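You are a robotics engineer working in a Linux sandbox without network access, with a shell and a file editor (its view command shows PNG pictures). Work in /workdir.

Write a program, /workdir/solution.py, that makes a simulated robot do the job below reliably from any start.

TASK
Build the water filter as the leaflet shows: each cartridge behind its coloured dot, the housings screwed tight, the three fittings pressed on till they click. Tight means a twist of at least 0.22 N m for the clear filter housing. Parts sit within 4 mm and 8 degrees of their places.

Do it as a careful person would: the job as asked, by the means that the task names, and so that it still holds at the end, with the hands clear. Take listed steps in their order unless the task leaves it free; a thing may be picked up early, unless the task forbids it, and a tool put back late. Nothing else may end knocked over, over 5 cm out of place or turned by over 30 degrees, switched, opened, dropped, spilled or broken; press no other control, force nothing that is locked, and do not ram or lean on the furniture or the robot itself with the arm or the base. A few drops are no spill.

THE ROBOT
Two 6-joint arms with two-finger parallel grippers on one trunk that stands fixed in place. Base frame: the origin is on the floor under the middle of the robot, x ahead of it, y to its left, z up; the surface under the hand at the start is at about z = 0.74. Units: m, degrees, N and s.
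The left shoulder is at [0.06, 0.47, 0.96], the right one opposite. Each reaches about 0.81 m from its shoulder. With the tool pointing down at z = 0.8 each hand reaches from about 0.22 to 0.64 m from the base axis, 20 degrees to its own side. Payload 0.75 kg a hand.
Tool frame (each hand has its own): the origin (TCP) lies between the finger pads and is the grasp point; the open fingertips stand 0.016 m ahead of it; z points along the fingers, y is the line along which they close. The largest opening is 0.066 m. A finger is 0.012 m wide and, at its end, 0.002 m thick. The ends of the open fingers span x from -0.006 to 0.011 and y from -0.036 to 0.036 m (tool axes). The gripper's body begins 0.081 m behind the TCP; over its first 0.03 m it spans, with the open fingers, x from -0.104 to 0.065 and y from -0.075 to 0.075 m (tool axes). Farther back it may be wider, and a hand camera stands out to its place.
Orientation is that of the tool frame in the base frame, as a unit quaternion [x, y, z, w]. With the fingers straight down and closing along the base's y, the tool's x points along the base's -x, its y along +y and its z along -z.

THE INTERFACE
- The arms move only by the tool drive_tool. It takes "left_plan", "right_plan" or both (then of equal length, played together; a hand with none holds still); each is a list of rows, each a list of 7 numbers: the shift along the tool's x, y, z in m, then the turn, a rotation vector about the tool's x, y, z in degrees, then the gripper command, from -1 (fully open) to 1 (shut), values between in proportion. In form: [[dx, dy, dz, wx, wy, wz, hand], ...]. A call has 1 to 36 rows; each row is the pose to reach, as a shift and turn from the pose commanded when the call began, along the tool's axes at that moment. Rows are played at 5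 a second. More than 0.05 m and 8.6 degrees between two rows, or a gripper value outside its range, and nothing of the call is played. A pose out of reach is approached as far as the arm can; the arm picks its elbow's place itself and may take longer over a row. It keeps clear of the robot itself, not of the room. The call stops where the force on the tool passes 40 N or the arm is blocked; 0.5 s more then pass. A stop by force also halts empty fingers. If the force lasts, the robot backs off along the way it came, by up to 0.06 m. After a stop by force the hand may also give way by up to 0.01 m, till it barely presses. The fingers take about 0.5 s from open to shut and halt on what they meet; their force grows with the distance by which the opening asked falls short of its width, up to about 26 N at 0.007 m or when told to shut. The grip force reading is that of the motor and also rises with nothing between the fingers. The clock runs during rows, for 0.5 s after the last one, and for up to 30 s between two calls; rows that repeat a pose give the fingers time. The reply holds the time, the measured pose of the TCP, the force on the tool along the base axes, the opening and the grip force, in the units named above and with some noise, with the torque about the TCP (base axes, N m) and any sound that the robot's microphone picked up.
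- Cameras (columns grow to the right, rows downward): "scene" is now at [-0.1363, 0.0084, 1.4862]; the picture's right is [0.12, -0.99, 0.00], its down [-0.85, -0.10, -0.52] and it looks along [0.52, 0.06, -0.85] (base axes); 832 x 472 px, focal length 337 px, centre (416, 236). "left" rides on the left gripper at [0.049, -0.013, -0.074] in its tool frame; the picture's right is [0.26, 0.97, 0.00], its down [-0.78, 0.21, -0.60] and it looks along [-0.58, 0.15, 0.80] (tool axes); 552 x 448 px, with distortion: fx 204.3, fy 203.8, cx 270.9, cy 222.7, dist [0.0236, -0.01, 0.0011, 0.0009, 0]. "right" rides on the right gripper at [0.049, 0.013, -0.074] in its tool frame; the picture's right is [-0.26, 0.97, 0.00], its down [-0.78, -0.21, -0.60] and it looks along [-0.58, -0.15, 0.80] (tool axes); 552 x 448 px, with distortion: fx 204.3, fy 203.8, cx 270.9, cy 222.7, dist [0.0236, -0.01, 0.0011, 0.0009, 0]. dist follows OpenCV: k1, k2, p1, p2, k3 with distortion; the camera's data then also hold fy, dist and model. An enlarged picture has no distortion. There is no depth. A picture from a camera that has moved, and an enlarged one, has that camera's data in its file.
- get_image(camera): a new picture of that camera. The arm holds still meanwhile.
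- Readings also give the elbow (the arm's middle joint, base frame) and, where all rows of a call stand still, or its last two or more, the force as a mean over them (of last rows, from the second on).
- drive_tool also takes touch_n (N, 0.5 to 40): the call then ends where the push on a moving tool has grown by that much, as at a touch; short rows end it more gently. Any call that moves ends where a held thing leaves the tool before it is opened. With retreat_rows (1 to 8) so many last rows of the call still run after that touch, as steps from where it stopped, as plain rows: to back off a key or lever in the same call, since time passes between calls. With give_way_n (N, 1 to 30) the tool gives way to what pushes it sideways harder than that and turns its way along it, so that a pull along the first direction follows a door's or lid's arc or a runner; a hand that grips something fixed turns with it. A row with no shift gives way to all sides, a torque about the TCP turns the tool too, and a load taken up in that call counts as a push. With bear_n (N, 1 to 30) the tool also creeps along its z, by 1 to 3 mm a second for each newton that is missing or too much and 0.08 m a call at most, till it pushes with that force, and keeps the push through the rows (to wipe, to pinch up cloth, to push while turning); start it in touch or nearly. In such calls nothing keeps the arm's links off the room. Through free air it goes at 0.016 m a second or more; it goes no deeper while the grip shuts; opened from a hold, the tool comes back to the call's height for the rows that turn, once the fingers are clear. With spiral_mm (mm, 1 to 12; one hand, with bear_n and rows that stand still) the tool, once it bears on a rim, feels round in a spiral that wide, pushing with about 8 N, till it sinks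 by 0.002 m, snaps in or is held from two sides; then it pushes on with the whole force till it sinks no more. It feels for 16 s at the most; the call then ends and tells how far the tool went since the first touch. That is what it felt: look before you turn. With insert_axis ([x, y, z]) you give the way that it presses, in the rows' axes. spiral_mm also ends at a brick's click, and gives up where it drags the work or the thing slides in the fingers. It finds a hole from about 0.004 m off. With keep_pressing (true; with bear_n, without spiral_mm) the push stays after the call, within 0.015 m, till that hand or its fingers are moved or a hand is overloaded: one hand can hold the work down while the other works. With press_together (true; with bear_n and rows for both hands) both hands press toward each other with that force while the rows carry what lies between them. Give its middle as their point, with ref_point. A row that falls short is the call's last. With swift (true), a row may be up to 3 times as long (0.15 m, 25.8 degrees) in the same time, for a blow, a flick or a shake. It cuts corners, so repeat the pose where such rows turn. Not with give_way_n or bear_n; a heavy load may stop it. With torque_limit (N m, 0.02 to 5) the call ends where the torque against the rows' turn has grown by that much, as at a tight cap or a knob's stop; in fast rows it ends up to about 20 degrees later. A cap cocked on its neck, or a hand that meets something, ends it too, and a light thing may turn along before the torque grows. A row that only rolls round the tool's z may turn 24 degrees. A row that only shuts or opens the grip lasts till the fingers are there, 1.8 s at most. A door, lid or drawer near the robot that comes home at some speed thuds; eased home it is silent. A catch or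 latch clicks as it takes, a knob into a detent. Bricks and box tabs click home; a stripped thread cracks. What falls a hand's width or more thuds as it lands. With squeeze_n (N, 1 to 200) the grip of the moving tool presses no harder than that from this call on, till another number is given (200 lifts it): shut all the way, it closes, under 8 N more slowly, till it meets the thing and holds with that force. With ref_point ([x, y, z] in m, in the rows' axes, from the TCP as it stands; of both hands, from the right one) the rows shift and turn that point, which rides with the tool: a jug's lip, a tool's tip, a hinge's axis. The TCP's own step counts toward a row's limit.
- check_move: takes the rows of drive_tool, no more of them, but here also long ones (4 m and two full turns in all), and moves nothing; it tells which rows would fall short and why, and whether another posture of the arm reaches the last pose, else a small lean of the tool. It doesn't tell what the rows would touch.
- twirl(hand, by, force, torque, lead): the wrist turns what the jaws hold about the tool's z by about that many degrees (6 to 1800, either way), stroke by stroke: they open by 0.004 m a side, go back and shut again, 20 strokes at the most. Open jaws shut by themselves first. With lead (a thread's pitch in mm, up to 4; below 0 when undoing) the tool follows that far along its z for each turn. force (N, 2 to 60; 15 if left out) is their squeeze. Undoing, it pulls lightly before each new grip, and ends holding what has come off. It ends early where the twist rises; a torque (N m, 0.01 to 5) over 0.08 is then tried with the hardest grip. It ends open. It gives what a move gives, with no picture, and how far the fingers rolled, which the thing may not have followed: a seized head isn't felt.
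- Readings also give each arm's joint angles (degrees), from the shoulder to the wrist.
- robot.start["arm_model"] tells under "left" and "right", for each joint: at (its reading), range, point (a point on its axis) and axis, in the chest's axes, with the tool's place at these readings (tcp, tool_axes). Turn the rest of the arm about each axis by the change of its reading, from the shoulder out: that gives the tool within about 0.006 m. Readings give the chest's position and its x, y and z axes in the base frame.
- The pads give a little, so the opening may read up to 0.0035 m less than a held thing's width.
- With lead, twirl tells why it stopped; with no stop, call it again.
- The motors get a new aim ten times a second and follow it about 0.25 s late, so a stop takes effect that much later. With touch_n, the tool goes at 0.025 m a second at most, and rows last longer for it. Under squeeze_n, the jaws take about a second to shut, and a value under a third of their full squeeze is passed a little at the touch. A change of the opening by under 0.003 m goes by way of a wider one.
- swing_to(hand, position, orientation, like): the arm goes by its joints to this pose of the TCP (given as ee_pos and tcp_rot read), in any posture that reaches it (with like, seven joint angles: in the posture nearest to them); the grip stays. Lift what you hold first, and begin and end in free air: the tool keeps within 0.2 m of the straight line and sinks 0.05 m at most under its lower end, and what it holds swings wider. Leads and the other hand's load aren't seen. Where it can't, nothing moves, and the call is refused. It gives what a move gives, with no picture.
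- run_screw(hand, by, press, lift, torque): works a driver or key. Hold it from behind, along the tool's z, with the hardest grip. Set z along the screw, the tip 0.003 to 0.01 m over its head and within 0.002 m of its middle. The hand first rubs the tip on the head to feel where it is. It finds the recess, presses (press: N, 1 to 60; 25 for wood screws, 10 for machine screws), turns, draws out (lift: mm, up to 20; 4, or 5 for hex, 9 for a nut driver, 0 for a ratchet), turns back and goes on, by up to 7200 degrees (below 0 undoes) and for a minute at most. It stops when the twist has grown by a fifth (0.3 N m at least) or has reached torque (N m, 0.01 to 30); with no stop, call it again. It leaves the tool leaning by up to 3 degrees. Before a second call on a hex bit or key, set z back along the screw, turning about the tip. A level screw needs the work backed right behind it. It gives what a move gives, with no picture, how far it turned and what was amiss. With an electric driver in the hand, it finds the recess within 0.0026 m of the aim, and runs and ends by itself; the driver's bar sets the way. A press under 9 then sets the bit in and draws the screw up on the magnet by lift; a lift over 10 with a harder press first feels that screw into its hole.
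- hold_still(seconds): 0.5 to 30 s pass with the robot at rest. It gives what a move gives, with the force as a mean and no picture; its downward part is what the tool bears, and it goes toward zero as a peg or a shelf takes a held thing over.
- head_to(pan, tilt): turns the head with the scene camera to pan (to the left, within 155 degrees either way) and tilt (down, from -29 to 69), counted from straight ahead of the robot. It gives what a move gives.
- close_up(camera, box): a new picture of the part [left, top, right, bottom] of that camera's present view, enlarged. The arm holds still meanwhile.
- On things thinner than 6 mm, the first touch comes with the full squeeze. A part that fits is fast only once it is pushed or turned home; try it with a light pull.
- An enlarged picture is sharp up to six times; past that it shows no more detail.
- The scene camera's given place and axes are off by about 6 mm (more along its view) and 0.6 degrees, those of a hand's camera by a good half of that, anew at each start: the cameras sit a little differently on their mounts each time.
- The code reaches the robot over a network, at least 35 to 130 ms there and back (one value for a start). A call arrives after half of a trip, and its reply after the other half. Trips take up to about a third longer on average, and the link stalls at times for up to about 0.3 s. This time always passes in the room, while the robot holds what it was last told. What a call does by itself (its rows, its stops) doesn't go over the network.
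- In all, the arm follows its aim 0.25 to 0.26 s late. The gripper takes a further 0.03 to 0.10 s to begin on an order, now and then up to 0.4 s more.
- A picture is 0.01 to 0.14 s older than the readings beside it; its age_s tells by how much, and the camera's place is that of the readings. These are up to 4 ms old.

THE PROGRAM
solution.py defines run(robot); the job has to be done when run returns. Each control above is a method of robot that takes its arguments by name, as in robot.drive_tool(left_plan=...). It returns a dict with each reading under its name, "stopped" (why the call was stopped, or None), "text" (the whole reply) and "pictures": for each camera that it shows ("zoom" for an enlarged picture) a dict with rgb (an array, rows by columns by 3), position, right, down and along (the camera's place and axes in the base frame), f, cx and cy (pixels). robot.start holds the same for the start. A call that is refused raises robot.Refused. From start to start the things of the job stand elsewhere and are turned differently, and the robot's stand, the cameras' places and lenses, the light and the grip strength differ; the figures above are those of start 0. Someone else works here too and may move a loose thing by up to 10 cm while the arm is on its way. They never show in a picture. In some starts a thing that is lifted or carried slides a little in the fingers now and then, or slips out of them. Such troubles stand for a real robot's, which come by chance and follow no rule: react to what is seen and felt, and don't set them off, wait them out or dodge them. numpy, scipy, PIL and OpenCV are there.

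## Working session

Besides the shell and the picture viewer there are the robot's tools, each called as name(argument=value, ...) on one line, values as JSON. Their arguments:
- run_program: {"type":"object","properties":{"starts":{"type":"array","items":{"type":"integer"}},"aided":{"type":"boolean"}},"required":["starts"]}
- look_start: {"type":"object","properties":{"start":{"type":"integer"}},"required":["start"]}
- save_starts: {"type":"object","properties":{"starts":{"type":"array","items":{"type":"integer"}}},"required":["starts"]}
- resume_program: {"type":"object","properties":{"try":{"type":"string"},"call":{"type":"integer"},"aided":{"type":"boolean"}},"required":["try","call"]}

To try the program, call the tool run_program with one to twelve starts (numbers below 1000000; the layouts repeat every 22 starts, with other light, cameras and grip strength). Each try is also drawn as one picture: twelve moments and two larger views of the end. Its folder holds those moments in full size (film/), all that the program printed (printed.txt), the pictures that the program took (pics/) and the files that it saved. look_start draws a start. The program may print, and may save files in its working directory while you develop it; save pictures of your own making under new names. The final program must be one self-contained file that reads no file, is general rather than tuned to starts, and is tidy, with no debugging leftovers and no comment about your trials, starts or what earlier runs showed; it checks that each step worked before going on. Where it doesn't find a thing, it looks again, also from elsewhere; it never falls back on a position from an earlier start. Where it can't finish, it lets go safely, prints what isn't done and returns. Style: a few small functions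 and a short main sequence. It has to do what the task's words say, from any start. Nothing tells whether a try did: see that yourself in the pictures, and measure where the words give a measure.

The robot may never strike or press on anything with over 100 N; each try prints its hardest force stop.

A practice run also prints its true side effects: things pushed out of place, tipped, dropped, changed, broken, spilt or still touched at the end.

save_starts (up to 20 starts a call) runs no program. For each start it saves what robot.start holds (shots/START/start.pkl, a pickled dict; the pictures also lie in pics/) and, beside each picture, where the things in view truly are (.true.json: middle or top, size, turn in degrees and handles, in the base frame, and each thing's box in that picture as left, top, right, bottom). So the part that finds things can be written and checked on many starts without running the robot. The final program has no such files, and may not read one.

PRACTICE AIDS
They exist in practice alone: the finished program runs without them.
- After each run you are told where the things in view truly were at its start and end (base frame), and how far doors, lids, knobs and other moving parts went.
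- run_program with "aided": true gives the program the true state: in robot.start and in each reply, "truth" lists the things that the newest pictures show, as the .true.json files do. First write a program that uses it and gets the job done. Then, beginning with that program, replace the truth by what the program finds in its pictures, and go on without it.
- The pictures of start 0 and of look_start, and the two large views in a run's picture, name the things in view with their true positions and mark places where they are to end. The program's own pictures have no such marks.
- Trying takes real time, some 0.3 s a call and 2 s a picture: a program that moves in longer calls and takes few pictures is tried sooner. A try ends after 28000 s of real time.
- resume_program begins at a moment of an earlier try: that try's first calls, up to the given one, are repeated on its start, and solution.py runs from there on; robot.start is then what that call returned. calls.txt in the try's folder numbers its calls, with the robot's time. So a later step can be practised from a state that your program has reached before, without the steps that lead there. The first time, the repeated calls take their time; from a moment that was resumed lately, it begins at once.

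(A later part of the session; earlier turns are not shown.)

```bash
cd /workdir; cat src/00_head.py src/10_geometry.py src/20_edges.py src/25_shapes.py src/30_picture.py
```

```text
"""Builds the water filter of the leaflet: rings, cartridges, end pieces, housings, fittings."""
from collections import namedtuple
from itertools import permutations

import cv2
import numpy as np
from numpy import radians
from numpy.linalg import cholesky, inv, norm
from scipy.linalg import block_diag
from scipy.ndimage import gaussian_filter1d
from scipy.spatial.transform import Rotation

TABLE = 0.74
UP = np.array([0.0, 0.0, 1.0])
Fit = namedtuple("Fit", "pose unknowns covariance quality count")
Colour = namedtuple("Colour", "red blue hue_spread light light_spread")
SURE, SEEN = 0.25, 0.22
TOE = 25.0
FACETS = 0.00012
FAINT = 12.0
EDGE_NOISE = 1.5

# ---------------------------------------------------------------- geometry

def frame(position=(0, 0, 0), rotvec=(0, 0, 0)):
    T = np.eye(4)
    T[:3, :3] = cv2.Rodrigues(np.array(rotvec, float))[0]
    T[:3, 3] = position
    return T


def twisted(T, twist):
    """T after a shift and a turn, both given in its own axes."""
    return T @ frame(twist[:3], twist[3:])


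def difference(A, B):
    """The twist that takes B to A."""
    D = inv(B) @ A
    return np.r_[D[:3, 3], Rotation.from_matrix(D[:3, :3]).as_rotvec()]


def apply(T, points):
    return np.asarray(points, float) @ T[:3, :3].T + T[:3, 3]


def raised(T, height):
    return frame(UP * height) @ T


def yaw_of(T):
    """The turn about the upright axis, for a thing that stands and for a tool alike."""
    return np.arctan2(-T[0, 1], T[1, 1])


def tool_pose(position, azimuth, tilt):
    """A tool that points toward the azimuth, tilted that far from straight down."""
    return frame(position, UP * azimuth) @ frame(rotvec=(0, np.pi - tilt, 0))


def line(A, B, step):
    """Poses from A to B, at most step apart (a radian counts as 0.3 m)."""
    twist = difference(B, A)
    count = int(max(norm(twist[:3]), norm(twist[3:]) * 0.3) / step) + 1
    return [twisted(A, twist * k / count) for k in range(1, count + 1)]


def wrapped(angle):
    return (angle + np.pi) % (2 * np.pi) - np.pi


def unit(v):
    return v / (norm(v, axis=-1, keepdims=True) + 1e-12)


def deviations(mm, degrees):
    """Standard deviations of a twist; each of the two may be one number or three."""
    return np.r_[np.ones(3) * mm / 1000, np.ones(3) * radians(degrees)]


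def hidden_by(points, eye, cylinders):
    """Which points lie behind upright cylinders (x, y, radius, bottom, top), seen from eye."""
    hidden = np.zeros(len(points), bool)
    ray = eye - points
    for x, y, radius, bottom, top in cylinders:
        q = points[:, :2] - (x, y)
        a, b = (ray[:, :2] ** 2).sum(1) + 1e-12, (q * ray[:, :2]).sum(1)
        root = np.sqrt(np.maximum(b * b - a * ((q ** 2).sum(1) - radius ** 2), 0))
        span = np.sort((np.array([[bottom], [top]]) - points[:, 2]) / (ray[:, 2] + 1e-12), axis=0)
        hidden |= np.maximum(np.maximum((-b - root) / a, span[0]), 1e-3) < np.minimum((root - b) / a, span[1])
    return hidden


# ---------------------------------------------------------------- edge models
# An edge model is an array with one row for each point: its place (3), its tangent (3),
# a direction that leads out of the surface there (3), and the contrast expected across it.

ANY, LIGHT, DARK, RED, BLUE, GREEN, BRASS, PALE = range(8)
CONTRAST = np.array([[0, 0, 0], [.33, .33, .33], [-.33, -.33, -.33], [1, -1, 0], [-1, 0, 1],
                     [-1, 1, 0], [0, 0, -.8], [-.7, 0, 1]], np.float32)


def line_edges(a, b, outward, contrast, step):
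    a, b = np.array(a, float), np.array(b, float)
    count = max(int(norm(b - a) / step), 1)
    points = a + (b - a) * (np.arange(count)[:, None] + 0.5) / count
    return np.c_[points, np.tile(np.r_[unit(b - a), outward, contrast], (count, 1))]


def turned_edges(profile, eye, step, at=(0, 0)):
    """The outline of a turned shape. The profile runs from the top down in rows of radius and
    height (mm), contrast as an outline and contrast as an inner crease (None: not looked for)."""
    r, z = np.array([row[:2] for row in profile]).T / 1000
    eye = eye - (*at, 0)
    bearing, distance = np.arctan2(eye[1], eye[0]), np.hypot(*eye[:2])
    count = max(int(2 * np.pi * abs(r).max() / step), 12)
    angle = bearing + np.arange(count) * 2 * np.pi / count
    radial, around = [np.c_[np.cos(a), np.sin(a), 0 * a] for a in (angle, angle + np.pi / 2)]
    out, up = -np.diff(z), np.diff(r)
    facing = out[:, None] * (radial @ eye - r[:-1, None]) + (up * (eye[2] - z[:-1]))[:, None] > 0
    facing = np.vstack([np.full(count, eye[2] > z[0]), facing, np.full(count, eye[2] < z[-1])])
    edges = [np.zeros((0, 10))]
    for k, (_, _, outline, crease) in enumerate(profile):
        for seen, contrast in ((facing[k] != facing[k + 1], outline), (facing[k] & facing[k + 1], crease)):
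            if contrast is not None:
                edges.append(np.c_[radial * r[k] + (0, 0, z[k]), around, radial, np.full(count, contrast)][seen])
        if k + 1 < len(r) and out[k] > step / 2 and outline is not None:
            cosine = (r[k] - up[k] * (eye[2] - z[k]) / out[k]) / distance
            for a in (bearing + np.arccos(cosine) * np.array([1, -1]) if abs(cosine) < 1 else ()):
                u = np.array([np.cos(a), np.sin(a), 0])
                edges.append(line_edges(u * r[k] + (0, 0, z[k]), u * r[k + 1] + (0, 0, z[k + 1]), u, outline, step))
    return np.vstack(edges) + np.r_[at, np.zeros(8)]


def tube_edges(path, radius, contrast, eye, step):
    edges = []
    for a, b in zip(path, path[1:]):
        side = unit(np.cross(b - a, eye - a))
        edges += [line_edges(a + u * radius, b + u * radius, u, contrast, step) for u in (side, -side)]
    return np.vstack(edges)


def base_edges(eye, step):
    edges = [turned_edges(shape, eye, step, at) for at in BOSSES for shape in (BOSS, PEG)]
    edges += [turned_edges(STUB, eye, step * 0.6, at) for at in STUBS.values()]
    for axis, side in ((0, 1), (0, -1), (1, 1), (1, -1)):
        outward, along = side * np.eye(3)[axis], np.eye(3)[1 - axis] * (SLAB[1 - axis] - 0.006)
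        beyond = eye @ outward - SLAB[axis]
        if beyond < 0:
            over_bevel = eye[2] - SLAB[2] > -beyond
            middle = outward * (SLAB[axis] - BEVEL * (not over_bevel)) + (0, 0, SLAB[2] - BEVEL * over_bevel)
            edges.append(line_edges(middle - along, middle + along, outward, LIGHT, step * 1.5))
    edges = np.vstack(edges)
    solid = [(*at, *size) for at in BOSSES for size in ((0.0212, 0.028, 0.0427), (0.0048, 0.043, 0.054))]
    return edges[~hidden_by(edges[:, :3], eye, solid)]


def finger_edges(width):
    edges = []
    for side in (1, -1):
        near, far, root, near_back, shoulder = (FINGER + (0, width / 2, 0)) * (1, side, 1)
        edges += [line_edges(near, far, (0, -side, 0), DARK, 0.001),
                  line_edges(far, (far + root) / 2, (0, -side, 0), DARK, 0.0015),
                  line_edges(near_back, shoulder, (0, side, 0), DARK, 0.002)]
    return np.vstack(edges)
class Shape:
    """A kind of part: turned profiles and bent tubes about its upright axis, and where it is gripped (mm)."""

    def __init__(self, name, colour, profiles, grip_height, grip_width, tubes=()):
        self.name, self.colour, self.profiles = name, colour, profiles
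        self.grip_height, self.grip_width = grip_height / 1000, grip_width / 1000
        self.tubes = [(np.insert(path, 1, 0, axis=1) / 1000, radius / 1000, contrast) for path, radius, contrast in tubes]
        rims = np.array([row[:2] for profile in profiles for row in profile]) / 1000
        self.radius = rims[:, 0].max()
        self.solids = np.array([(0, 0, self.radius, 0, rims[:, 1].max())] + [
            (x, 0, radius, z - radius, z + radius) for path, radius, _ in self.tubes for a, b in zip(path, path[1:])
            for x, _, z in np.linspace(a, b, int(norm(b - a) / 0.009) + 2)[1:]])
        self.height = self.solids[:, 4].max()
        self.skin = np.outer(np.linspace(0.1, 0.9, 7), UP * rims[:, 1].max())
        self.hull = np.array([(x + r * np.cos(a), r * np.sin(a), z) for x, _, r, *ends in self.solids for z in ends
                              for a in np.arange(0, 2 * np.pi, np.pi / 6 if r > 0.008 else np.pi / 2)])

    def cylinders(self, pose):
        middles = apply(pose, np.c_[self.solids[:, :2], self.solids[:, 3:].mean(1)])
        return np.c_[middles[:, :2], self.solids[:, 2], self.solids[:, 3:] + pose[2, 3]]

    def edges(self, eye, step):
        edges = np.vstack([turned_edges(profile, eye, step) for profile in self.profiles]
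                          + [tube_edges(*tube, eye, step) for tube in self.tubes])
        core = [(0, 0, r / 1000 - 0.001, z_low / 1000, z / 1000 - 0.001) for profile in self.profiles
                for (r, z, *_), (_, z_low, *_) in zip(profile, profile[1:]) if z - z_low > 8]
        return edges[~hidden_by(edges[:, :3], eye, core)]


def cartridge(name, colour, contrast):
    nub = [(4.2, 101, LIGHT, None), (5.7, 100, LIGHT, None), (5.7, 96.4, None, None)]
    body = [(16.3, 95.3, contrast, None), (17.3, 94, contrast, None), (17.3, 0, contrast, None)]
    return Shape(name + " cartridge", colour, [nub, body], 80, 34.6)


def outline(contrast, *corners):
    return [(*corner, contrast, None) for corner in corners]


WHITE = Colour(0.338, 0.33, 0.03, 0.85, 0.5)
RING = Shape("ring", Colour(0.57, 0.18, 0.08, 0.5, 0.8), [outline(RED, (27.9, 6), (28.9, 5), (28.9, 1), (27.9, 0)),
                                                          outline(RED, (-25.1, 6), (-24.4, 5.3), (-24.4, 0.7), (-25.1, 0))], 3, 58)
RING.skin = np.array([(0.0265 * np.cos(a), 0.0265 * np.sin(a), 0.004) for a in np.arange(10) * np.pi / 5])
CARTRIDGES = [cartridge("white", WHITE, ANY), cartridge("black", Colour(0.34, 0.33, 0.06, 0.19, 0.45), DARK),
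              cartridge("green", Colour(0.24, 0.33, 0.05, 0.38, 0.7), GREEN)]
CAP = Shape("end piece", Colour(0.19, 0.5, 0.08, 0.5, 0.8), [outline(BLUE, (11.9, 12), (14, 9.7), (14, 0))], 7, 28)
HOUSING = Shape("housing", Colour(0.32, 0.35, 0.04, 0.75, 0.8),
                [outline(PALE, (24.8, 125), (27.7, 122)) + [(27.7, 17.3, None, None)], [(28.5, 17.3, ANY, ANY), (28.5, 0, ANY, None)]], 108, 55.5)
ELBOW = Shape("elbow", Colour(0.33, 0.35, 0.035, 0.4, 0.55), [outline(ANY, (8.5, 30), (10.3, 28), (10.3, 0))], 16, 20.6,
              [([(11, 21.8), (21.5, 21.8)], 6.8, ANY), ([(22, 21.8), (25.5, 21.8)], 5.8, BLUE)])
KNOB = Shape("knob", Colour(0.61, 0.19, 0.08, 0.5, 0.8), [outline(RED, (10.2, 20.1), (12.4, 17.7), (12.4, 0))], 12, 24.8)
SPOUT = Shape("spout", Colour(0.35, 0.32, 0.09, 0.5, 2), [[(9.5, 24.3, ANY, ANY), (15, 19.5, ANY, ANY), (15, 0, ANY, None)]], 55, 8,
              [([(0, 26), (0, 111), (3, 122), (12, 132), (27, 136), (40, 135.5), (50, 132.5), (55, 123), (56, 102)], 4, ANY)])
EASIEST_FIRST = [*CARTRIDGES[:0:-1], CAP, KNOB, HOUSING, CARTRIDGES[0], RING, ELBOW, SPOUT]

# The filter base, in its own frame: x to the back, y to the left, z up from the table.
SLAB, BEVEL = (0.060, 0.125, 0.028), 0.0034
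BOSSES = [(0.022, 0.083), (0.022, 0.0), (0.022, -0.083)]
STUBS = {"elbow": (-0.042, 0.1), "knob": (-0.042, -0.04), "spout": (-0.042, -0.1)}
DOTS = np.array([[(-0.06, y + 0.0215 + side, 0.014) for side in (-0.002, 0, 0.002)] for _, y in BOSSES])
DOT_COLOURS = [Colour(0.36, 0.31, 0.05, 0.55, 0.5), Colour(0.4, 0.26, 0.2, 0.09, 0.6), Colour(0.28, 0.3, 0.04, 0.27, 0.6)]
BOSS = [(21.9, 43, LIGHT, LIGHT), (23, 41.5, None, None), (23, 39, DARK, None), (23, 28, ANY, None)]
PEG = [(4.6, 55, LIGHT, LIGHT), (5.8, 53.6, None, None), (5.8, 52, DARK, None), (5.8, 43, DARK, None)]
STUB = [(3.2, 40, BRASS, None), (4.4, 38.6, BRASS, None), (4.4, 28, BRASS, None)]
BASE = Shape("base", Colour(0.33, 0.33, 0.3, 1, 3), [BOSS], 0, 0)
BASE.edges, BASE.hull = base_edges, np.array([(x, y, z) for x in (-1, 1) for y in (-1, 1) for z in (0, 2)]) * SLAB
BASE.skin = np.array([(-0.022, y, SLAB[2]) for y in np.linspace(-0.11, 0.11, 12)])
BASE.solids = np.array([(*at, *size) for at in BOSSES for size in ((0.023, 0, 0.043), (0.006, 0, 0.055))]
                       + [(*at, 0.005, 0, 0.04) for at in STUBS.values()])

# The hand, in the tool's frame; a finger's y counts from its inner face.
FINGER = np.array([[8.15, 0, 16], [-1.6, 0, 16], [-20.35, 5.4, -35], [8.15, 2.16, 16], [14.5, 15.3, -15]]) / 1000
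FINGER_HULL = np.array([[9, -1, 17], [-2.5, -1, 17], [9, 3.5, 17], [-2.5, 3.5, 17], [-30, 6, -60], [27, 6, -60],
                        [16, 17, -15], [26, 40, -50], [-26, 40, -50]]) / 1000
PINCH = np.array([0.0035, 0, 0.0115])
HAND_BOXES = np.array([[-35, 35, -75, 75, -111, -81], [35, 65, -33, 33, -100, -70], [-104, -35, -25, 25, -125, -81],
                       [-40, 40, -40, 40, -220, -111]]) / 1000


# ---------------------------------------------------------------- pictures

def camera_pose(data):
    axes = np.array([data["right"], data["down"], data["along"]]).T
    return frame(data["position"], Rotation.from_matrix(axes).as_rotvec())


class Picture:
    """An undistorted picture, its camera's pose, and a mask of the pixels that may be used."""

    def __init__(self, data, pose, white=None):
        self.rgb, self.pose, self.white = data["rgb"].astype(np.float32), pose, white
        self.tones = 110 * np.log(self.rgb + TOE)
        self.focal, self.centre = data["f"], np.array([data["cx"], data["cy"]])
        self.usable = np.zeros(self.rgb.shape[:2], np.uint8)
        self.usable[4:-4, 4:-4] = 1
        self.slopes = {}

    def project(self, points):
        local = apply(inv(self.pose), points)
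        return local[..., :2] / np.maximum(local[..., 2:], 0.005) * self.focal + self.centre

    def hide(self, points):
        hull = cv2.convexHull(self.project(points).clip(-3000, 3000).astype(np.int32))
        cv2.fillConvexPoly(self.usable, hull, 0)

    def colour_at(self, points):
        return np.median(sample(self.rgb, self.project(points)[None])[0], axis=0)

    def likeness(self, points, colour):
        """How like that colour the picture is at each point (hypotheses by points), from 0 to 1."""
        pixels = self.project(points)
        rgb = sample(self.rgb, pixels) / self.white + 0.01
        shares = rgb[..., ::2] / rgb.sum(-1, keepdims=True)
        off = ((shares - (colour.red, colour.blue)) ** 2).sum(-1) / colour.hue_spread ** 2
        return np.exp(-off / 2 - (np.log(rgb.mean(-1) / colour.light) / colour.light_spread) ** 2 / 2) * sample(self.usable, pixels)

    def normals(self, edges, pose):
        points = apply(pose, edges[:, :3])
        tangent, outward = [self.project(points + 1e-4 * edges[:, k:k + 3] @ pose[:3, :3].T) - self.project(points) for k in (3, 6)]
        normals = unit(tangent)[:, ::-1] * (1, -1)
        return normals * np.where((normals * outward).sum(1) < 0, -1, 1)[:, None]

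    def slope(self, contrast, blur):
        """The gradient of the colour that marks this contrast, as the height of a step."""
        if (contrast, blur) not in self.slopes:
            grey = cv2.GaussianBlur(self.tones @ CONTRAST[contrast or LIGHT], (0, 0), blur)
            both = np.dstack([cv2.Sobel(grey, -1, 1, 0), cv2.Sobel(grey, -1, 0, 1)])
            self.slopes[contrast, blur] = both * (-0.3 * blur) * self.usable[..., None]
        return self.slopes[contrast, blur]

    def agreement(self, pixels, normals, contrasts, blur):
        """How well the picture shows an edge at each pixel (hypotheses by points), from 0 to 1."""
        result = np.zeros(pixels.shape[:2], np.float32)
        normals = np.broadcast_to(normals, pixels.shape)
        for contrast in np.unique(contrasts):
            these = contrasts == contrast
            g, n = sample(self.slope(contrast, blur), pixels[:, these]), normals[:, these]
            across = g[..., 0] * n[..., 0] + g[..., 1] * n[..., 1]
            across = (np.abs(across) if contrast == ANY else across) - np.abs(g[..., 0] * n[..., 1] - g[..., 1] * n[..., 0])
            result[:, these] = across.clip(0) / (across.clip(0) + FAINT)
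        return result

    def nearest_edges(self, pixels, normals, contrasts, reach):
        """For each point the way along its normal to the likeliest edge, and that edge's strength."""
        way = np.arange(-reach - 3, reach + 3.1, 0.5)
        lines = pixels[:, None] + way[:, None] * normals[:, None]
        colours = sum(sample(self.tones, lines + k * normals[:, None, ::-1] * (1, -1)) for k in (-2, 0, 2)) / 3
        change = -gaussian_filter1d(colours, 2.0, axis=1, order=1) * 6
        height = np.where(contrasts[:, None] == ANY, norm(change, axis=2) * 0.6,
                          np.einsum("nkc,nc->nk", change, CONTRAST[contrasts]))[:, 5:-5]
        peak = (height[:, 1:-1] >= height[:, :-2]) & (height[:, 1:-1] > height[:, 2:]) & (height[:, 1:-1] > 0)
        merit = peak * np.sqrt(height[:, 1:-1].clip(0)) * np.exp(-(way[6:-6] / reach) ** 2)
        best = merit.argmax(1)
        a, b, c = [height[np.arange(len(best)), best + k] for k in range(3)]
        found = merit.max(1) > 0
        return (way[6:-6][best] + 0.25 * (a - c) / np.minimum(a - 2 * b + c, -1e-6)) * found, found * b / (abs(b) + FAINT)


def sample(image, pixels):
    pixels = pixels.astype(np.float32)
    return np.concatenate([cv2.remap(image, part, None, cv2.INTER_LINEAR)
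                           for part in np.array_split(pixels, len(pixels) // 30000 + 1)])


def linearise(picture, model, pose, spread):
    """A model's usable edge points in the picture, and how they move with each unknown."""
    edges = model(apply(inv(pose), picture.pose[:3, 3]), pose)
    points = apply(pose, edges[:, :3])
    keep = sample(picture.usable, picture.project(points)[None])[0] > 0 if len(points) else []
    edges, points = edges[keep], points[keep]
    pixels = picture.project(points)
    shifts = (spread[:3].T[:, None] + np.cross(spread[3:].T[:, None], edges[:, :3])) @ pose[:3, :3].T
    return pixels, picture.normals(edges, pose), edges[:, 9].astype(int), (picture.project(points + 1e-3 * shifts) - pixels) * 1e3


def search(picture, pixels, normals, contrasts, motion):
    """A few likely values of the unknowns, found by trying many, from blurred to sharp."""
    random, size = np.random.default_rng(0), len(motion)
    stiffness = np.einsum("anc,bnc->ab", motion, motion) / len(pixels)
    trials = random.normal(size=(4000, size)) * 1.2
    widest = np.sqrt(np.linalg.eigvalsh(stiffness)[-1])
    for blur in [b for b in (8, 4, 2) if b < widest / 2.5] + [1.2]:
        step = cholesky(inv(stiffness / (1.2 * blur) ** 2 + 2 * np.eye(size)))
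        for _ in range(2):
            places = pixels + np.tensordot(trials, motion, 1)
            merit = picture.agreement(places, normals, contrasts, blur).mean(1) - 0.004 * (trials ** 2).sum(1)
            best, left = [], trials[np.argsort(-merit)[:400]]
            while len(left) and len(best) < 12:
                best.append(left[0])
                left = left[(((left - left[0]) @ stiffness) * (left - left[0])).sum(1) > (0.8 * blur) ** 2]
            trials = np.vstack([best, np.repeat(best, 60, 0) + random.normal(size=(60 * len(best), size)) @ step.T * 0.6])
    return best[:4]


def refine(picture, model, pose, spread, x, reaches=(5, 4, 3, 2, 2)):
    """The fit nearest to the unknowns x, by drawing the model's points to the picture's edges."""
    for reach in reaches:
        pixels, normals, contrasts, motion = linearise(picture, model, twisted(pose, spread @ x), spread)
        if len(pixels) < 15:
            return Fit(pose, x, np.eye(len(x)), 0.0, 0)
        offset, strength = picture.nearest_edges(pixels, normals, contrasts, reach)
        slope, step = np.einsum("knc,nc->nk", motion, normals), 0 * x
        leeway = np.hypot(reach / 3, FACETS * picture.focal / norm((pose - picture.pose)[:3, 3]))
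        for _ in range(4):
            weight = strength / (1 + ((offset - slope @ step) / leeway) ** 2) ** 2
            information = slope.T @ (slope * weight[:, None]) / EDGE_NOISE ** 2 + np.eye(len(x))
            step = np.linalg.solve(information, slope.T @ (weight * offset) / EDGE_NOISE ** 2 - x)
        x = x + step
    return Fit(twisted(pose, spread @ x), x, inv(information), weight.mean(), len(weight))


def fit(picture, model, pose, spread):
    """Fit an edge model whose pose may be off by twists of spread @ (unit normal unknowns)."""
    pixels, normals, contrasts, motion = linearise(picture, model, pose, spread)
    some = slice(None, None, len(pixels) // 250 + 1)
    guesses = search(picture, pixels[some], normals[some], contrasts[some], motion[:, some]) if len(pixels) >= 15 else []
    return max([refine(picture, model, pose, spread, x) for x in guesses or [np.zeros(spread.shape[1])]],
               key=lambda found: found.quality * min(found.count / max(len(pixels), 1), 1) - 0.004 * norm(found.unknowns) ** 2)
```

```bash
cd /workdir; cat src/35_detect.py src/40_belief.py src/50_arm.py
```

```text
# ---------------------------------------------------------------- finding things on the table

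def visible_edges(picture, shape, blockers):
    """The shape's edge model for this picture, less what upright cylinders hide."""
    def model(eye, pose):
        edges = shape.edges(eye, np.clip(5 * norm(eye) / picture.focal, 0.0007, 0.003))
        return edges[~hidden_by(apply(pose, edges[:, :3]), picture.pose[:3, 3], blockers)]
    return model


def outline_merits(picture, edges, pose, spots):
    """How well the edges show with the pose shifted to each spot."""
    pixels = picture.project(apply(pose, edges[:, :3]) + (spots - pose[:3, 3])[:, None])
    return picture.agreement(pixels, picture.normals(edges, pose), edges[:, 9].astype(int), 1.5).mean(1)


def likely_spots(picture, shape, spots, count, yaw=0.0):
    """The few spots where the shape's colour and the outline of its body show best."""
    if not len(spots):
        return []
    likeness = picture.likeness(spots[:, None] + shape.skin, shape.colour).mean(1)
    spots, merit = spots[likeness > 0.25], np.sqrt(likeness[likeness > 0.25])
    tiles = np.round(spots[:, :2] / 0.06) @ (1, 1000)
    for tile in np.unique(tiles):
        middle = frame(spots[tiles == tile].mean(0), UP * yaw)
        edges = shape.edges(apply(inv(middle), picture.pose[:3, 3]), 0.004)
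        body = edges[norm(edges[:, :2], axis=1) < shape.radius + 0.001] if shape.tubes else edges
        merit[tiles == tile] *= outline_merits(picture, body, middle, spots[tiles == tile])
    best = []
    while len(best) < count and merit.max(initial=0) > 0.1:
        best.append(spots[merit.argmax()])
        merit[norm(spots - best[-1], axis=1) < 0.012] = 0
    return best


def aligned(picture, shape, spot, yaws):
    """The upright pose near a spot in which the shape's outline shows best."""
    near = spot + np.mgrid[-4:5, -4:5, :1].reshape(3, -1).T * 0.001
    poses = [frame(spot, UP * yaw) for yaw in yaws]
    merits = np.array([outline_merits(picture, shape.edges(apply(inv(T), picture.pose[:3, 3]), 0.002), T, near) for T in poses])
    return frame(near[merits.max(0).argmax()] - spot) @ poses[merits.max(1).argmax()]


def judge(picture, shape, pose, blockers):
    """How sure it is that the shape stands about there, and its best pose."""
    spread = np.diag(deviations(2, 4))[:, [0, 1, 5]]
    found = refine(picture, visible_edges(picture, shape, blockers), pose, spread, np.zeros(3), (4, 3, 2))
    skin = apply(found.pose, shape.skin)
    seen = ~hidden_by(skin, picture.pose[:3, 3], blockers)
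    likeness = picture.likeness(skin[None], shape.colour)[0] @ seen / max(seen.sum(), 0.6 * len(skin))
    return found.quality * np.sqrt(likeness), found.pose
# ---------------------------------------------------------------- what is known, and how well

class Belief:
    """A Kalman filter over all that is uncertain; each arm, camera and thing owns a block of it."""

    def __init__(self):
        self.mean, self.covariance = np.zeros(0), np.zeros((0, 0))

    def add(self, spread):
        self.mean = np.r_[self.mean, 0 * spread]
        self.covariance = block_diag(self.covariance, np.diag(spread ** 2))
        return slice(len(self.mean) - len(spread), len(self.mean))

    def loosen(self, block, covariance, keep=1.0):
        self.mean[block] *= keep
        self.covariance[block] *= keep
        self.covariance[:, block] *= keep
        self.covariance[block, block] += covariance

    def slope(self, pose_of):
        pose = pose_of(self.mean)
        return np.array([difference(pose_of(self.mean + step), pose) for step in np.eye(len(self.mean)) * 1e-5]).T * 1e5

    def replace(self, block, pose_of):
        """Let the block stand for the error of that pose from now on."""
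        change = np.eye(len(self.mean))
        change[block] = self.slope(pose_of)
        self.covariance = change @ self.covariance @ change.T
        self.mean[block] = 0

    def spread(self, pose_of, noise):
        """The spread of a pose, and how unit normal unknowns of that spread bear on the belief."""
        slope = self.slope(pose_of)
        spread = cholesky(slope @ self.covariance @ slope.T + np.diag(noise ** 2))
        return spread, self.covariance @ slope.T @ inv(spread).T

    def learn(self, gain, found):
        self.mean += gain @ found.unknowns
        self.covariance -= gain @ (np.eye(6) - found.covariance) @ gain.T


class Thing:
    """A thing with an uncertain pose, either in the room or on its carrier (a hand, the base)."""

    def __init__(self, belief, shape):
        self.belief, self.shape, self.block = belief, shape, belief.add(np.zeros(6))
        self.carrier, self.anchor, self.seated = None, None, False

    def local(self, x=None):
        return twisted(self.anchor, (self.belief.mean if x is None else x)[self.block])

    def pose(self, x=None):
        return self.carrier.pose(x) @ self.local(x) if self.carrier else self.local(x)

    def foot(self):
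        """Where its foot would be if it stood upright about its grip."""
        return apply(self.pose(), UP * self.shape.grip_height) - UP * self.shape.grip_height

    def forget(self):
        self.carrier, self.anchor = None, None

    def put(self, anchor, spread, carrier=None):
        self.carrier, self.anchor = carrier, anchor
        self.belief.loosen(self.block, np.diag(spread ** 2), keep=0)

    def loosen(self, spread):
        self.belief.loosen(self.block, np.diag(spread ** 2))

    def hand_to(self, carrier):
        def relative(x):
            return inv(carrier.pose(x)) @ self.pose(x) if carrier else self.pose(x)
        anchor = relative(self.belief.mean)
        self.belief.replace(self.block, relative)
        self.carrier, self.anchor = carrier, anchor


class Camera:
    """A camera that sits a little off its given place, on the head or on a hand."""

    def __init__(self, robot, belief, name, mount_error, arm=None):
        self.robot, self.belief, self.name, self.arm = robot, belief, name, arm
        self.block = belief.add(mount_error)
        self.white = np.full(3, 180, np.float32)
        self.mount(robot.start)

    def mount(self, reply):
        self.lens = reply["pictures"][self.name]
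        self.given = (inv(self.arm.reading) if self.arm else np.eye(4)) @ camera_pose(self.lens)

    def pose(self, x=None):
        own = twisted(self.given, (self.belief.mean if x is None else x)[self.block])
        return self.arm.pose(x) @ own if self.arm else own

    def picture(self, points, fingers=False):
        """An enlarged picture that shows as much of these points as the camera sees."""
        size = np.array(self.lens["rgb"].shape[1::-1])
        points = np.vstack([points + shift for shift in np.r_[np.eye(3), -np.eye(3)] * 0.012])
        pixels = Picture(self.lens, self.pose()).project(points).clip(0, size)
        extent = size * np.clip((np.ptp(pixels, axis=0) / size).max(), 0.17, 1)
        corner = ((pixels.min(0) + pixels.max(0) - extent) / 2).clip(0, size - extent)
        reply = self.robot.close_up(camera=self.name, box=[int(v) for v in (*corner, *(corner + extent))])
        picture = Picture(reply["pictures"]["zoom"], self.pose(), self.white)
        for side in (1, -1) if self.arm and not fingers else ():
            picture.hide(apply(self.arm.pose(), (FINGER_HULL + (0, self.arm.width / 2, 0)) * (1, side, 1)))
        return picture

# ---------------------------------------------------------------- arms

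UPPER_ARM, FOREARM, HAND = 0.3059, 0.3, 0.2
ELBOW_CRANK = radians([0, -11.31, 11.31, 0, 0, 0])
JOINTS = [0, 1, 3, 4, 5, 6]
OPEN = 0.066
STICKING = 0.016
FLEX = deviations(1.3, 0.4)


class Setback(Exception):
    """A step did not work; it may after a new look."""


class Arm:
    """An arm whose readings are off by joint offsets and flex, and whose joints stick."""

    def __init__(self, robot, belief, side):
        self.robot, self.belief, self.side = robot, belief, side
        model = robot.start["arm_model"][side]
        self.shoulder = np.add(model["point"][1], robot.start["chest position"])
        self.mirror = np.where([1, 0, 0, 1, 0, 1], -np.sign(self.shoulder[1]), 1)
        self.limits = np.sort((radians(model["range"])[JOINTS].T - ELBOW_CRANK) * self.mirror, axis=0)
        self.limits += radians([[3, 3, 30, 4, 4, 4], [-3, -2, -8, -4, -4, -4]])
        self.offsets = belief.add(np.r_[radians([1.5, 1.5, 1.5, 2, 2, 3.5]), 0.002, 0.002, 0.002])
        self.flex = belief.add(FLEX)
        self.reading, self.opening, self.lead = None, OPEN, np.zeros((2, 3))
        self.read(robot.start)
        self.command = self.reading
        self.camera = Camera(robot, belief, side, deviations(np.array([3.5, 3.5, 6]), 0.4), self)

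    def forward(self, angles):
        azimuth, lean, elbow, *wrist = angles
        T = frame(self.shoulder, UP * azimuth) @ frame(rotvec=(0, lean, 0)) @ frame(UP * UPPER_ARM, (0, elbow, 0))
        return T @ frame(UP * FOREARM, UP * wrist[0]) @ frame(rotvec=(0, wrist[1], 0)) @ frame(UP * HAND, UP * wrist[2])

    def inverse(self, poses, roll=0.0):
        """Joint angles for the poses, stretched out where too far, with the forearm's roll near roll."""
        poses = np.array(poses)
        wrist = poses[:, :3, 3] - HAND * poses[:, :3, 2] - self.shoulder
        span = norm(wrist, axis=1)
        azimuth = np.arctan2(wrist[:, 1], wrist[:, 0])
        elbow = np.arccos(((span ** 2 - UPPER_ARM ** 2 - FOREARM ** 2) / (2 * UPPER_ARM * FOREARM)).clip(-1, 0.98))
        lean = np.arccos(wrist[:, 2] / span) - np.arctan2(FOREARM * np.sin(elbow), UPPER_ARM + FOREARM * np.cos(elbow))
        R = Rotation.from_euler("ZY", np.c_[azimuth, lean + elbow]).inv().as_matrix() @ poses[:, :3, :3]
        flip = np.where(R[:, 0, 2] * np.cos(roll) + R[:, 1, 2] * np.sin(roll) < 0, -1, 1)
        return np.c_[azimuth, lean, elbow, np.arctan2(flip * R[:, 1, 2], flip * R[:, 0, 2]),
                     flip * np.arccos(R[:, 2, 2].clip(-1, 1)), np.arctan2(flip * R[:, 2, 1], -flip * R[:, 2, 0])]

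    def pose(self, x=None):
        """Where the tool truly is."""
        x = self.belief.mean if x is None else x
        return frame(x[self.offsets][6:]) @ twisted(self.forward(self.angles + x[self.offsets][:6]), x[self.flex])

    def angles_for(self, poses, roll=0.0):
        """What the joints read when the tool is truly at these poses."""
        x = self.belief.mean
        return self.inverse(frame(-x[self.offsets][6:]) @ np.array(poses) @ inv(twisted(np.eye(4), x[self.flex])),
                            roll) - x[self.offsets][:6]

    def read(self, reply):
        before, self.reply = self.reading, reply
        self.reading = frame(reply[self.side + "_ee_pos"], Rotation.from_quat(reply[self.side + "_tcp_rot"]).as_rotvec())
        self.angles = self.inverse([self.reading], radians(reply[self.side + "_joint angles"][4]) * self.mirror[3])[0]
        self.width, self.force = reply[self.side + "_gripper_width"], np.array(reply[self.side + "_force"])
        if before is not None:
            keep = np.exp(-norm(difference(self.reading, before) * [4, 4, 4, 1, 1, 1]))
            self.belief.loosen(self.flex, np.diag(FLEX ** 2) * (1 - keep ** 2), keep)

    def drive(self, commands, **options):
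        """Play commanded poses; tells why it stopped, if it did."""
        for first in range(0, len(commands), 36):
            twists = [difference(pose, self.command) for pose in commands[first:first + 36]]
            rows = [[*t[:3].tolist(), *np.degrees(t[3:]).tolist(), 1 - 2 * self.opening / OPEN] for t in twists]
            self.read(self.robot.drive_tool(**{self.side + "_plan": rows}, **options))
            if self.reply["stopped"] or f"row {len(rows)}:" in self.reply["text"]:
                self.command = self.reading
                return self.reply["stopped"] or "out of reach"
            self.command = self.reading if "bear_n" in options else twisted(self.command, twists[-1])

    def aim(self, pose):
        """The command that brings the tool to a true pose from above."""
        reading = self.forward(self.angles_for([pose], self.angles[3])[0])
        return twisted(reading, (self.lead @ reading[:3, :3]).ravel())

    def lag(self):
        """The shift and turn by which the tool trails its command, in the room's axes."""
        return difference(self.command, self.reading).reshape(2, 3) @ self.reading[:3, :3].T

    def follow(self, poses, step=0.025, **options):
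        stops = [self.command] + [self.aim(pose) for pose in poses]
        return self.drive([T for a, b in zip(stops, stops[1:]) for T in line(a, b, step)], **options)

    def lift(self, height, step=0.025):
        self.follow([raised(self.pose(), height + STICKING)], step)

    def lower(self, pose, point=PINCH, tolerance=1.0):
        """Come down on a pose, where the joints' friction acts alike each time, till the point is over its place."""
        for attempt in range(7):
            rise = max(STICKING + 0.008 - (self.pose() - pose)[2, 3] * 2.5, 0)
            if self.follow([raised(pose, rise), pose] if rise > 0.003 else [pose], 0.012):
                raise Setback("the hand met something on its way down")
            self.lead += (self.lag() - self.lead) * (0.5 if attempt else 0.8)
            miss = apply(self.pose(), point) - apply(pose, point)
            if norm(miss * (1, 1, 0.3)) < tolerance * (1 + 0.1 * attempt):
                break

    def bear(self, force, rows=6, **options):
        """Creep straight down till the tool pushes with that force; tells whether something clicked."""
        self.drive([self.command] * rows, bear_n=force, insert_axis=(-UP @ self.pose()[:3, :3]).tolist(), **options)
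        return "snap" in self.reply["text"] or "click" in self.reply["text"]

    def swing(self, angles):
        pose = self.forward(angles)
        like = np.insert(np.degrees(angles * self.mirror + ELBOW_CRANK), 2, 0)
        self.read(self.robot.swing_to(hand=self.side, position=pose[:3, 3].tolist(), like=like.tolist(),
                                      orientation=Rotation.from_matrix(pose[:3, :3]).as_quat().tolist()))
        self.command = self.reading if self.reply["stopped"] else pose
        if self.reply["stopped"]:
            raise Setback(self.reply["stopped"])

    def grip(self, opening, **options):
        self.opening = float(np.clip(opening, 0, OPEN))
        self.drive([self.command], **options)
```

```bash
cd /workdir; cat src/60_plan.py src/70_bench.py src/75_survey.py
```

```text
# ---------------------------------------------------------------- planning

CRUISE = TABLE + 0.2
TRUNK_FRONT = 0.585
TILTS, AZIMUTHS = radians(np.arange(0, 61, 5)), radians(np.arange(0, 360, 10))
Grasp = namedtuple("Grasp", "arm tilt azimuth turn")
Seat = namedtuple("Seat", "shape host at yaw entry clearance force")


def hand_points(opening):
    """Points on the hand's surface, but for the very fingertips."""
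    finger = np.array([(x, y, z) for z in np.arange(-0.07, 0.01, 0.013) for y in (0.003, min(0.04, 0.01 - 0.55 * z))
                       for x in (0.011 - 0.22 * z, 0.002, -0.007 + 0.37 * z)]) + (0, opening / 2, 0)
    boxes = [np.array(np.meshgrid(*[np.linspace(a, b, int((b - a) / 0.024) + 2) for a, b in box.reshape(3, 2)])).reshape(3, -1).T
             for box in HAND_BOXES]
    return np.vstack([finger, finger * (1, -1, 1), *boxes])


def gap_to_cylinders(points, cylinders):
    gap = np.full(points.shape[:-1], 1.0)
    for x, y, radius, bottom, top in cylinders:
        sideways = np.hypot(points[..., 0] - x, points[..., 1] - y) - radius
        gap = np.minimum(gap, np.maximum(sideways, np.maximum(points[..., 2] - top, bottom - points[..., 2])))
    return gap


def gap_to_fixtures(points, bench, base):
    """The gap to the table, the slab, the two leaflets and the other kit."""
    x, y, z = np.moveaxis(apply(inv(bench), points), -1, 0)
    leaflets = np.max([0.08 + 0.3 * z - x, z - 0.3, np.minimum(abs(y) - 0.2, y + 0.41)], axis=0)
    slab = (abs(apply(inv(base), points)) - SLAB).max(-1)
    return np.min([leaflets, np.maximum(y + 0.37, z - 0.03), slab + 0.008, z + 0.008], axis=0)


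def crowding(gap):
    return np.where(gap < 0.004, np.inf, (np.maximum(0.025 - gap, 0) / 0.01) ** 2)


def grasp_poses(foot, shape, azimuths=AZIMUTHS, tilts=TILTS):
    """The tool's poses, by tilt and azimuth, that pinch a part whose foot is there."""
    poses = []
    for tilt in tilts:
        tip = (FINGER[0] - PINCH) @ (np.sin(tilt), 0, np.cos(tilt))
        point = foot + UP * max(shape.grip_height, tip - 0.001)
        poses.append([tool_pose(point, azimuth, tilt) @ frame(-PINCH) for azimuth in azimuths])
    return np.array(poses)


def carried(poses, points):
    return np.einsum("...ij,nj->...ni", poses[..., :3, :3], points) + poses[..., None, :3, 3]


def opening_for(shape):
    return min(OPEN, shape.grip_width + 0.022)


def strain(arm, poses, lift, cruise):
    """The cost of working between these poses and lift above them; endless where the arm cannot."""
    low = arm.angles_for(poses)
    high = arm.angles_for(raised(poses, lift), low[:, 3])
    cost = np.zeros(len(poses))
    for angles in (low, high):
        margin = np.minimum(angles - arm.limits[0], arm.limits[1] - angles).min(1)
        bend = angles[:, 4] * np.sign(low[:, 4])
        cost += np.where((margin < 0) | (bend < radians(8)), np.inf, np.exp(-margin / 0.12) + np.exp(1 - bend / 0.25))
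    cost += (radians(35) / low[:, 2]) ** 3
    wrist = raised(poses, cruise)[:, :3] @ (0, 0, -HAND, 1)
    cost += np.where(norm(wrist - arm.shoulder, axis=1) > 0.63, np.inf, 0)
    cost += crowding(poses[:, :3] @ (0, 0, -0.07, 1) @ (1, 0, 0.4) - TRUNK_FRONT)
    return cost + 0.7 * (low[:, 3] ** 2 + (low[:, 5] / 1.5) ** 2) * (1 - 0.7 * (low[:, 4] > 0.9))


def own_costs(shape):
    """The cost of each tilt and azimuth against the part's own nozzle or neck."""
    points = carried(grasp_poses(np.zeros(3), shape), hand_points(shape.grip_width))
    jutting = [s for s in shape.solids[1:] if s[0] > 0.001]
    return crowding(gap_to_cylinders(points, jutting).min(-1) + 0.004) + TILTS[:, None] / 0.3



def steps_of(angle):
    return int(round(angle / AZIMUTHS[1])) % len(AZIMUTHS)


def carry_costs(source, own, yaw, target):
    """The cost of a carry between two stations, by arm, tilt, azimuth and the part's turn."""
    count = np.arange(len(AZIMUTHS))
    return (source + np.roll(own, steps_of(yaw), 1))[..., None] + target[:, :, (count[:, None] + count) % len(count)]


def cheapest(costs, arms, turn=None):
    """The least of such costs and its grasp, for any turn or for the one given."""
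    costs = costs if turn is None else costs[..., [steps_of(turn)]]
    arm, tilt, azimuth, steps = np.unravel_index(costs.argmin(), costs.shape)
    return costs.min(), Grasp(arms[arm], TILTS[tilt], AZIMUTHS[azimuth], AZIMUTHS[steps] if turn is None else turn)


# ---------------------------------------------------------------- the bench

UPRIGHT = np.array([1, 1, 0, 0, 0, 1])
FIXED_YAW = np.array([1, 1, 1, 1, 1, 0])


class Bench:
    """The robot and all that it knows of the things before it."""

    def __init__(self, robot):
        self.robot, self.belief = robot, Belief()
        self.arms = [Arm(robot, self.belief, side) for side in ("left", "right")]
        self.head = Camera(robot, self.belief, "scene", deviations(np.array([5, 5, 9]), 0.6))
        self.base = Thing(self.belief, BASE)
        self.parts = [Thing(self.belief, shape) for shape in [RING, CAP, HOUSING] * 3 + CARTRIDGES + [ELBOW, KNOB, SPOUT]]
        self.origin, self.dots = None, np.zeros((3, 3))

    def held(self, arm):
        return [part for part in self.parts if part.carrier is arm]

    def known(self):
        return [thing for thing in [self.base] + self.parts if thing.anchor is not None]

    def cylinders(self, without=()):
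        return np.vstack([thing.shape.cylinders(thing.pose()) for thing in self.known() if thing not in without] + [np.zeros((0, 5))])

    def blockers(self, thing):
        """The cylinders that may hide a thing."""
        return self.cylinders([thing] + [part for part in self.parts if part.shape is RING]) + (0, 0, 0.001, 0.001, 0)

    def gap(self, points, without=()):
        gap = gap_to_cylinders(points, self.cylinders(without))
        return gap if self.origin is None else np.minimum(gap, gap_to_fixtures(points, self.origin, self.base.pose()))

    def spots(self, step, room, without=()):
        """Places on this kit's part of the table with that much room around them."""
        spots = apply(self.origin, np.mgrid[-0.245:0.25:step, -0.45:0.32:step, :1].reshape(3, -1).T)
        fixtures = gap_to_fixtures(spots + UP * 0.1, self.origin, raised(self.base.pose(), 0.1)) - 0.008
        return spots[np.minimum(gap_to_cylinders(spots, self.cylinders(without)), fixtures) > room]

    def look(self, camera, thing, picture=None):
        """Fit the thing in a picture and learn from it; tells whether it was there."""
        picture = picture or camera.picture(apply(thing.pose(), thing.shape.hull))
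        picture.pose = camera.pose()
        return self.observe(camera, picture, thing, visible_edges(picture, thing.shape, self.blockers(thing)))

    def observe(self, camera, picture, body, model):
        spread, gain = self.belief.spread(lambda x: picture.pose @ inv(camera.pose(x)) @ body.pose(x), deviations(0.25, 0.12))
        found = fit(picture, model, body.pose(), spread)
        if found.quality > SEEN:
            self.belief.learn(gain, found)
        return found.quality > SEEN

    def look_for(self, camera, thing, *spreads):
        """Look at a thing that may have moved by one of these spreads, the least that explains the picture."""
        margin = np.r_[np.eye(3), -np.eye(3)][:, None] * spreads[-1][:3]
        picture = camera.picture((apply(thing.pose(), thing.shape.hull) + margin).reshape(-1, 3))
        for spread in spreads:
            thing.loosen(spread)
            if self.look(camera, thing, picture):
                return True
        return False

    def station_costs(self, part, foot, lift):
        """The cost, by arm, tilt and azimuth, of gripping the part with its foot there."""
        poses = grasp_poses(foot, part.shape).reshape(-1, 4, 4)
        costs = np.array([strain(arm, poses, lift, CRUISE - foot[2]) for arm in self.arms])
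        able = np.isfinite(costs).any(0)
        costs[:, able] += crowding(self.gap(carried(poses[able], hand_points(opening_for(part.shape))), [part]).min(1))
        return costs.reshape(2, len(TILTS), -1)

    def travel(self, arm, pose):
        """Go up, across by the joints at a safe height, and down to the pose."""
        held = self.held(arm)
        points = np.vstack([hand_points(arm.width), FINGER] + [apply(part.local(), part.shape.hull) for part in held])
        ends = [raised(T, max(CRUISE - apply(T, points)[:, 2].min(), 0)) for T in (arm.pose(), pose)]
        arm.follow([raised(ends[0], STICKING)])
        roll = arm.angles_for([pose])[0, 3]
        for back in np.arange(0, 0.2, 0.04):
            stops = [arm.angles_for([frame((-k, 0, 0.7 * k)) @ T], roll)[0].clip(*arm.limits)
                     for T, k, roll in ((ends[0], back, arm.angles[3]), (ends[1], back, roll), (ends[1], 0, roll))]
            path = np.array([arm.forward(angles) for angles in np.linspace(stops[0], stops[1], 12)])
            if self.gap(carried(path, points), held).min() > 0.02:
                break
        for angles in stops if back else stops[2:]:
            arm.swing(angles)
        arm.lead = arm.lag()
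        arm.lower(pose)

    def park(self):
        for arm in self.arms:
            pose = tool_pose(arm.shoulder + (0.2, 0, 0.1), 0, 0)
            if norm(difference(arm.pose(), pose)) > 0.15:
                self.travel(arm, pose)


# ---------------------------------------------------------------- looking about

HAND_VIEWS = [(-0.1, 0.1, 50), (0.0, 0.33, -90), (-0.2, 0.25, 0), (-0.15, 0.08, -20)]


def find_base(bench):
    head, base = bench.head, bench.base
    spots = np.mgrid[0.3:0.8:0.004, -0.35:0.35:0.004, TABLE:1].reshape(3, -1).T
    for pan in (0, 15, -15):
        bench.robot.head_to(pan=pan, tilt=45)
        head.mount(bench.robot.get_image(camera="scene"))
        picture = head.picture(spots)
        for yaw in radians([0, 6, -6, 12, -12]):
            for spot in likely_spots(picture, BASE, spots, 2, yaw):
                base.put(frame(spot, UP * yaw), deviations(15, 3) * UPRIGHT)
                if read_base(bench, head):
                    bench.origin = base.pose()
                    return
    raise Setback("the filter base is not to be seen")


def read_base(bench, camera):
    """Look at the base, take the camera's white from it, and read its dots."""
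    picture = camera.picture(apply(bench.base.pose(), BASE.hull))
    if not bench.look(camera, bench.base, picture):
        return False
    picture.pose = camera.pose()
    picture.white = camera.white = picture.colour_at(apply(bench.base.pose(), BASE.skin))
    dots = apply(bench.base.pose(), DOTS)
    seen = ~hidden_by(dots[:, 1], picture.pose[:3, 3], bench.blockers(bench.base))
    bench.dots += np.array([picture.likeness(dots, colour).mean(1) * seen for colour in DOT_COLOURS]).T
    return True


def cartridge_order(bench):
    """The cartridge for each boss, by the dots."""
    orders = sorted(permutations(range(3)), key=lambda order: -bench.dots[range(3), order].sum())
    if bench.dots[range(3), orders[0]].sum() - bench.dots[range(3), orders[1]].sum() < 0.3:
        raise Setback("the coloured dots cannot be read")
    return [CARTRIDGES[k] for k in orders[0]]


def calibrate(bench, arm):
    """Learn where the hand's camera and joints truly are, from the fingers and from the base."""
    side = np.sign(arm.shoulder[1])
    for first, shift, turn, tilt in ((True, (-0.1, 0.08, 0.23), 0, 15), (False, (-0.06, 0.04, 0.22), 30, 30)):
        place = bench.base.pose()[:3, 3] + np.multiply(shift, (1, side, 1))
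        bearing = np.arctan2(*(place - arm.shoulder)[1::-1])
        bench.travel(arm, tool_pose(place, bearing + radians(turn) * side, radians(tilt)))
        for opening in (0.025, OPEN) if first else ():
            arm.grip(opening)
            arm.grip(opening)
            edges = finger_edges(arm.width)
            bench.observe(arm.camera, arm.camera.picture(apply(arm.pose(), edges[:, :3]), True), arm, lambda *_: edges)
        read_base(bench, arm.camera)
    bench.park()


def survey(bench, camera):
    """Forget the parts that have left their places on the table, and find those that are missing."""
    picture = camera.picture(bench.spots(0.05, 0)[:, None].repeat(2, 1).reshape(-1, 3) + np.tile([0 * UP, 0.1 * UP], (len(bench.spots(0.05, 0)), 1)))
    eye = picture.pose[:3, 3]
    for part in [part for part in bench.known()[1:] if not part.carrier and not camera.arm]:
        in_view = not hidden_by(apply(part.pose(), part.shape.skin), eye, bench.blockers(part)).any()
        if in_view and judge(picture, part.shape, aligned_as(picture, part), bench.blockers(part))[0] < 0.7 * SURE:
            part.forget()
    for shape in EASIEST_FIRST:
        missing = [part for part in bench.parts if part.shape is shape and part.anchor is None]
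        if missing:
            spots = bench.spots(0.003, shape.radius - 0.004)
            spots = spots[~hidden_by(spots + UP * shape.skin[-1, 2], eye, bench.blockers(None)) | (shape is RING)]
            identify(bench, camera, missing, likely_spots(picture, shape, spots, len(missing) + 2))


def aligned_as(picture, part):
    return aligned(picture, part.shape, part.pose()[:3, 3], [yaw_of(part.pose())])


def identify(bench, camera, missing, spots):
    """Take a closer look at each likely spot, and put the missing parts where they surely are."""
    shape = missing[0].shape
    for spot in spots:
        if missing and gap_to_cylinders(spot[None], bench.cylinders())[0] > shape.radius - 0.004:
            picture = camera.picture(spot + np.vstack([shape.hull, shape.hull * (-1, 1, 1), shape.hull[:, [1, 0, 2]], shape.hull[:, [1, 0, 2]] * (1, -1, 1)]))
            yaws = radians(np.arange(0, 360, 5)) if shape.tubes else [0]
            sureness, pose = judge(picture, shape, aligned(picture, shape, spot, yaws), bench.blockers(None))
            if sureness > SURE:
                missing.pop().put(pose, deviations(4, 6 * bool(shape.tubes)) * UPRIGHT)


def find(bench, shape):
    """The loose parts of this shape, looked for from the head and, if need be, from the hands."""
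    def found():
        return [part for part in bench.known() if part.shape is shape and not part.seated]

    def complete():
        return found() and all(part.anchor is not None for part in bench.parts if part.shape.height > 0.05)

    bench.park()
    survey(bench, bench.head)
    for arm in bench.arms:
        side = np.sign(arm.shoulder[1])
        for x, y, azimuth in HAND_VIEWS:
            if not complete():
                bench.travel(arm, tool_pose(apply(bench.origin, (x, y * side, 0.26)), radians(azimuth) * side, 0))
                bench.look(arm.camera, bench.base)
                survey(bench, arm.camera)
        bench.park()
    if not found():
        raise Setback(f"no {shape.name} is to be seen")
    return found()
```

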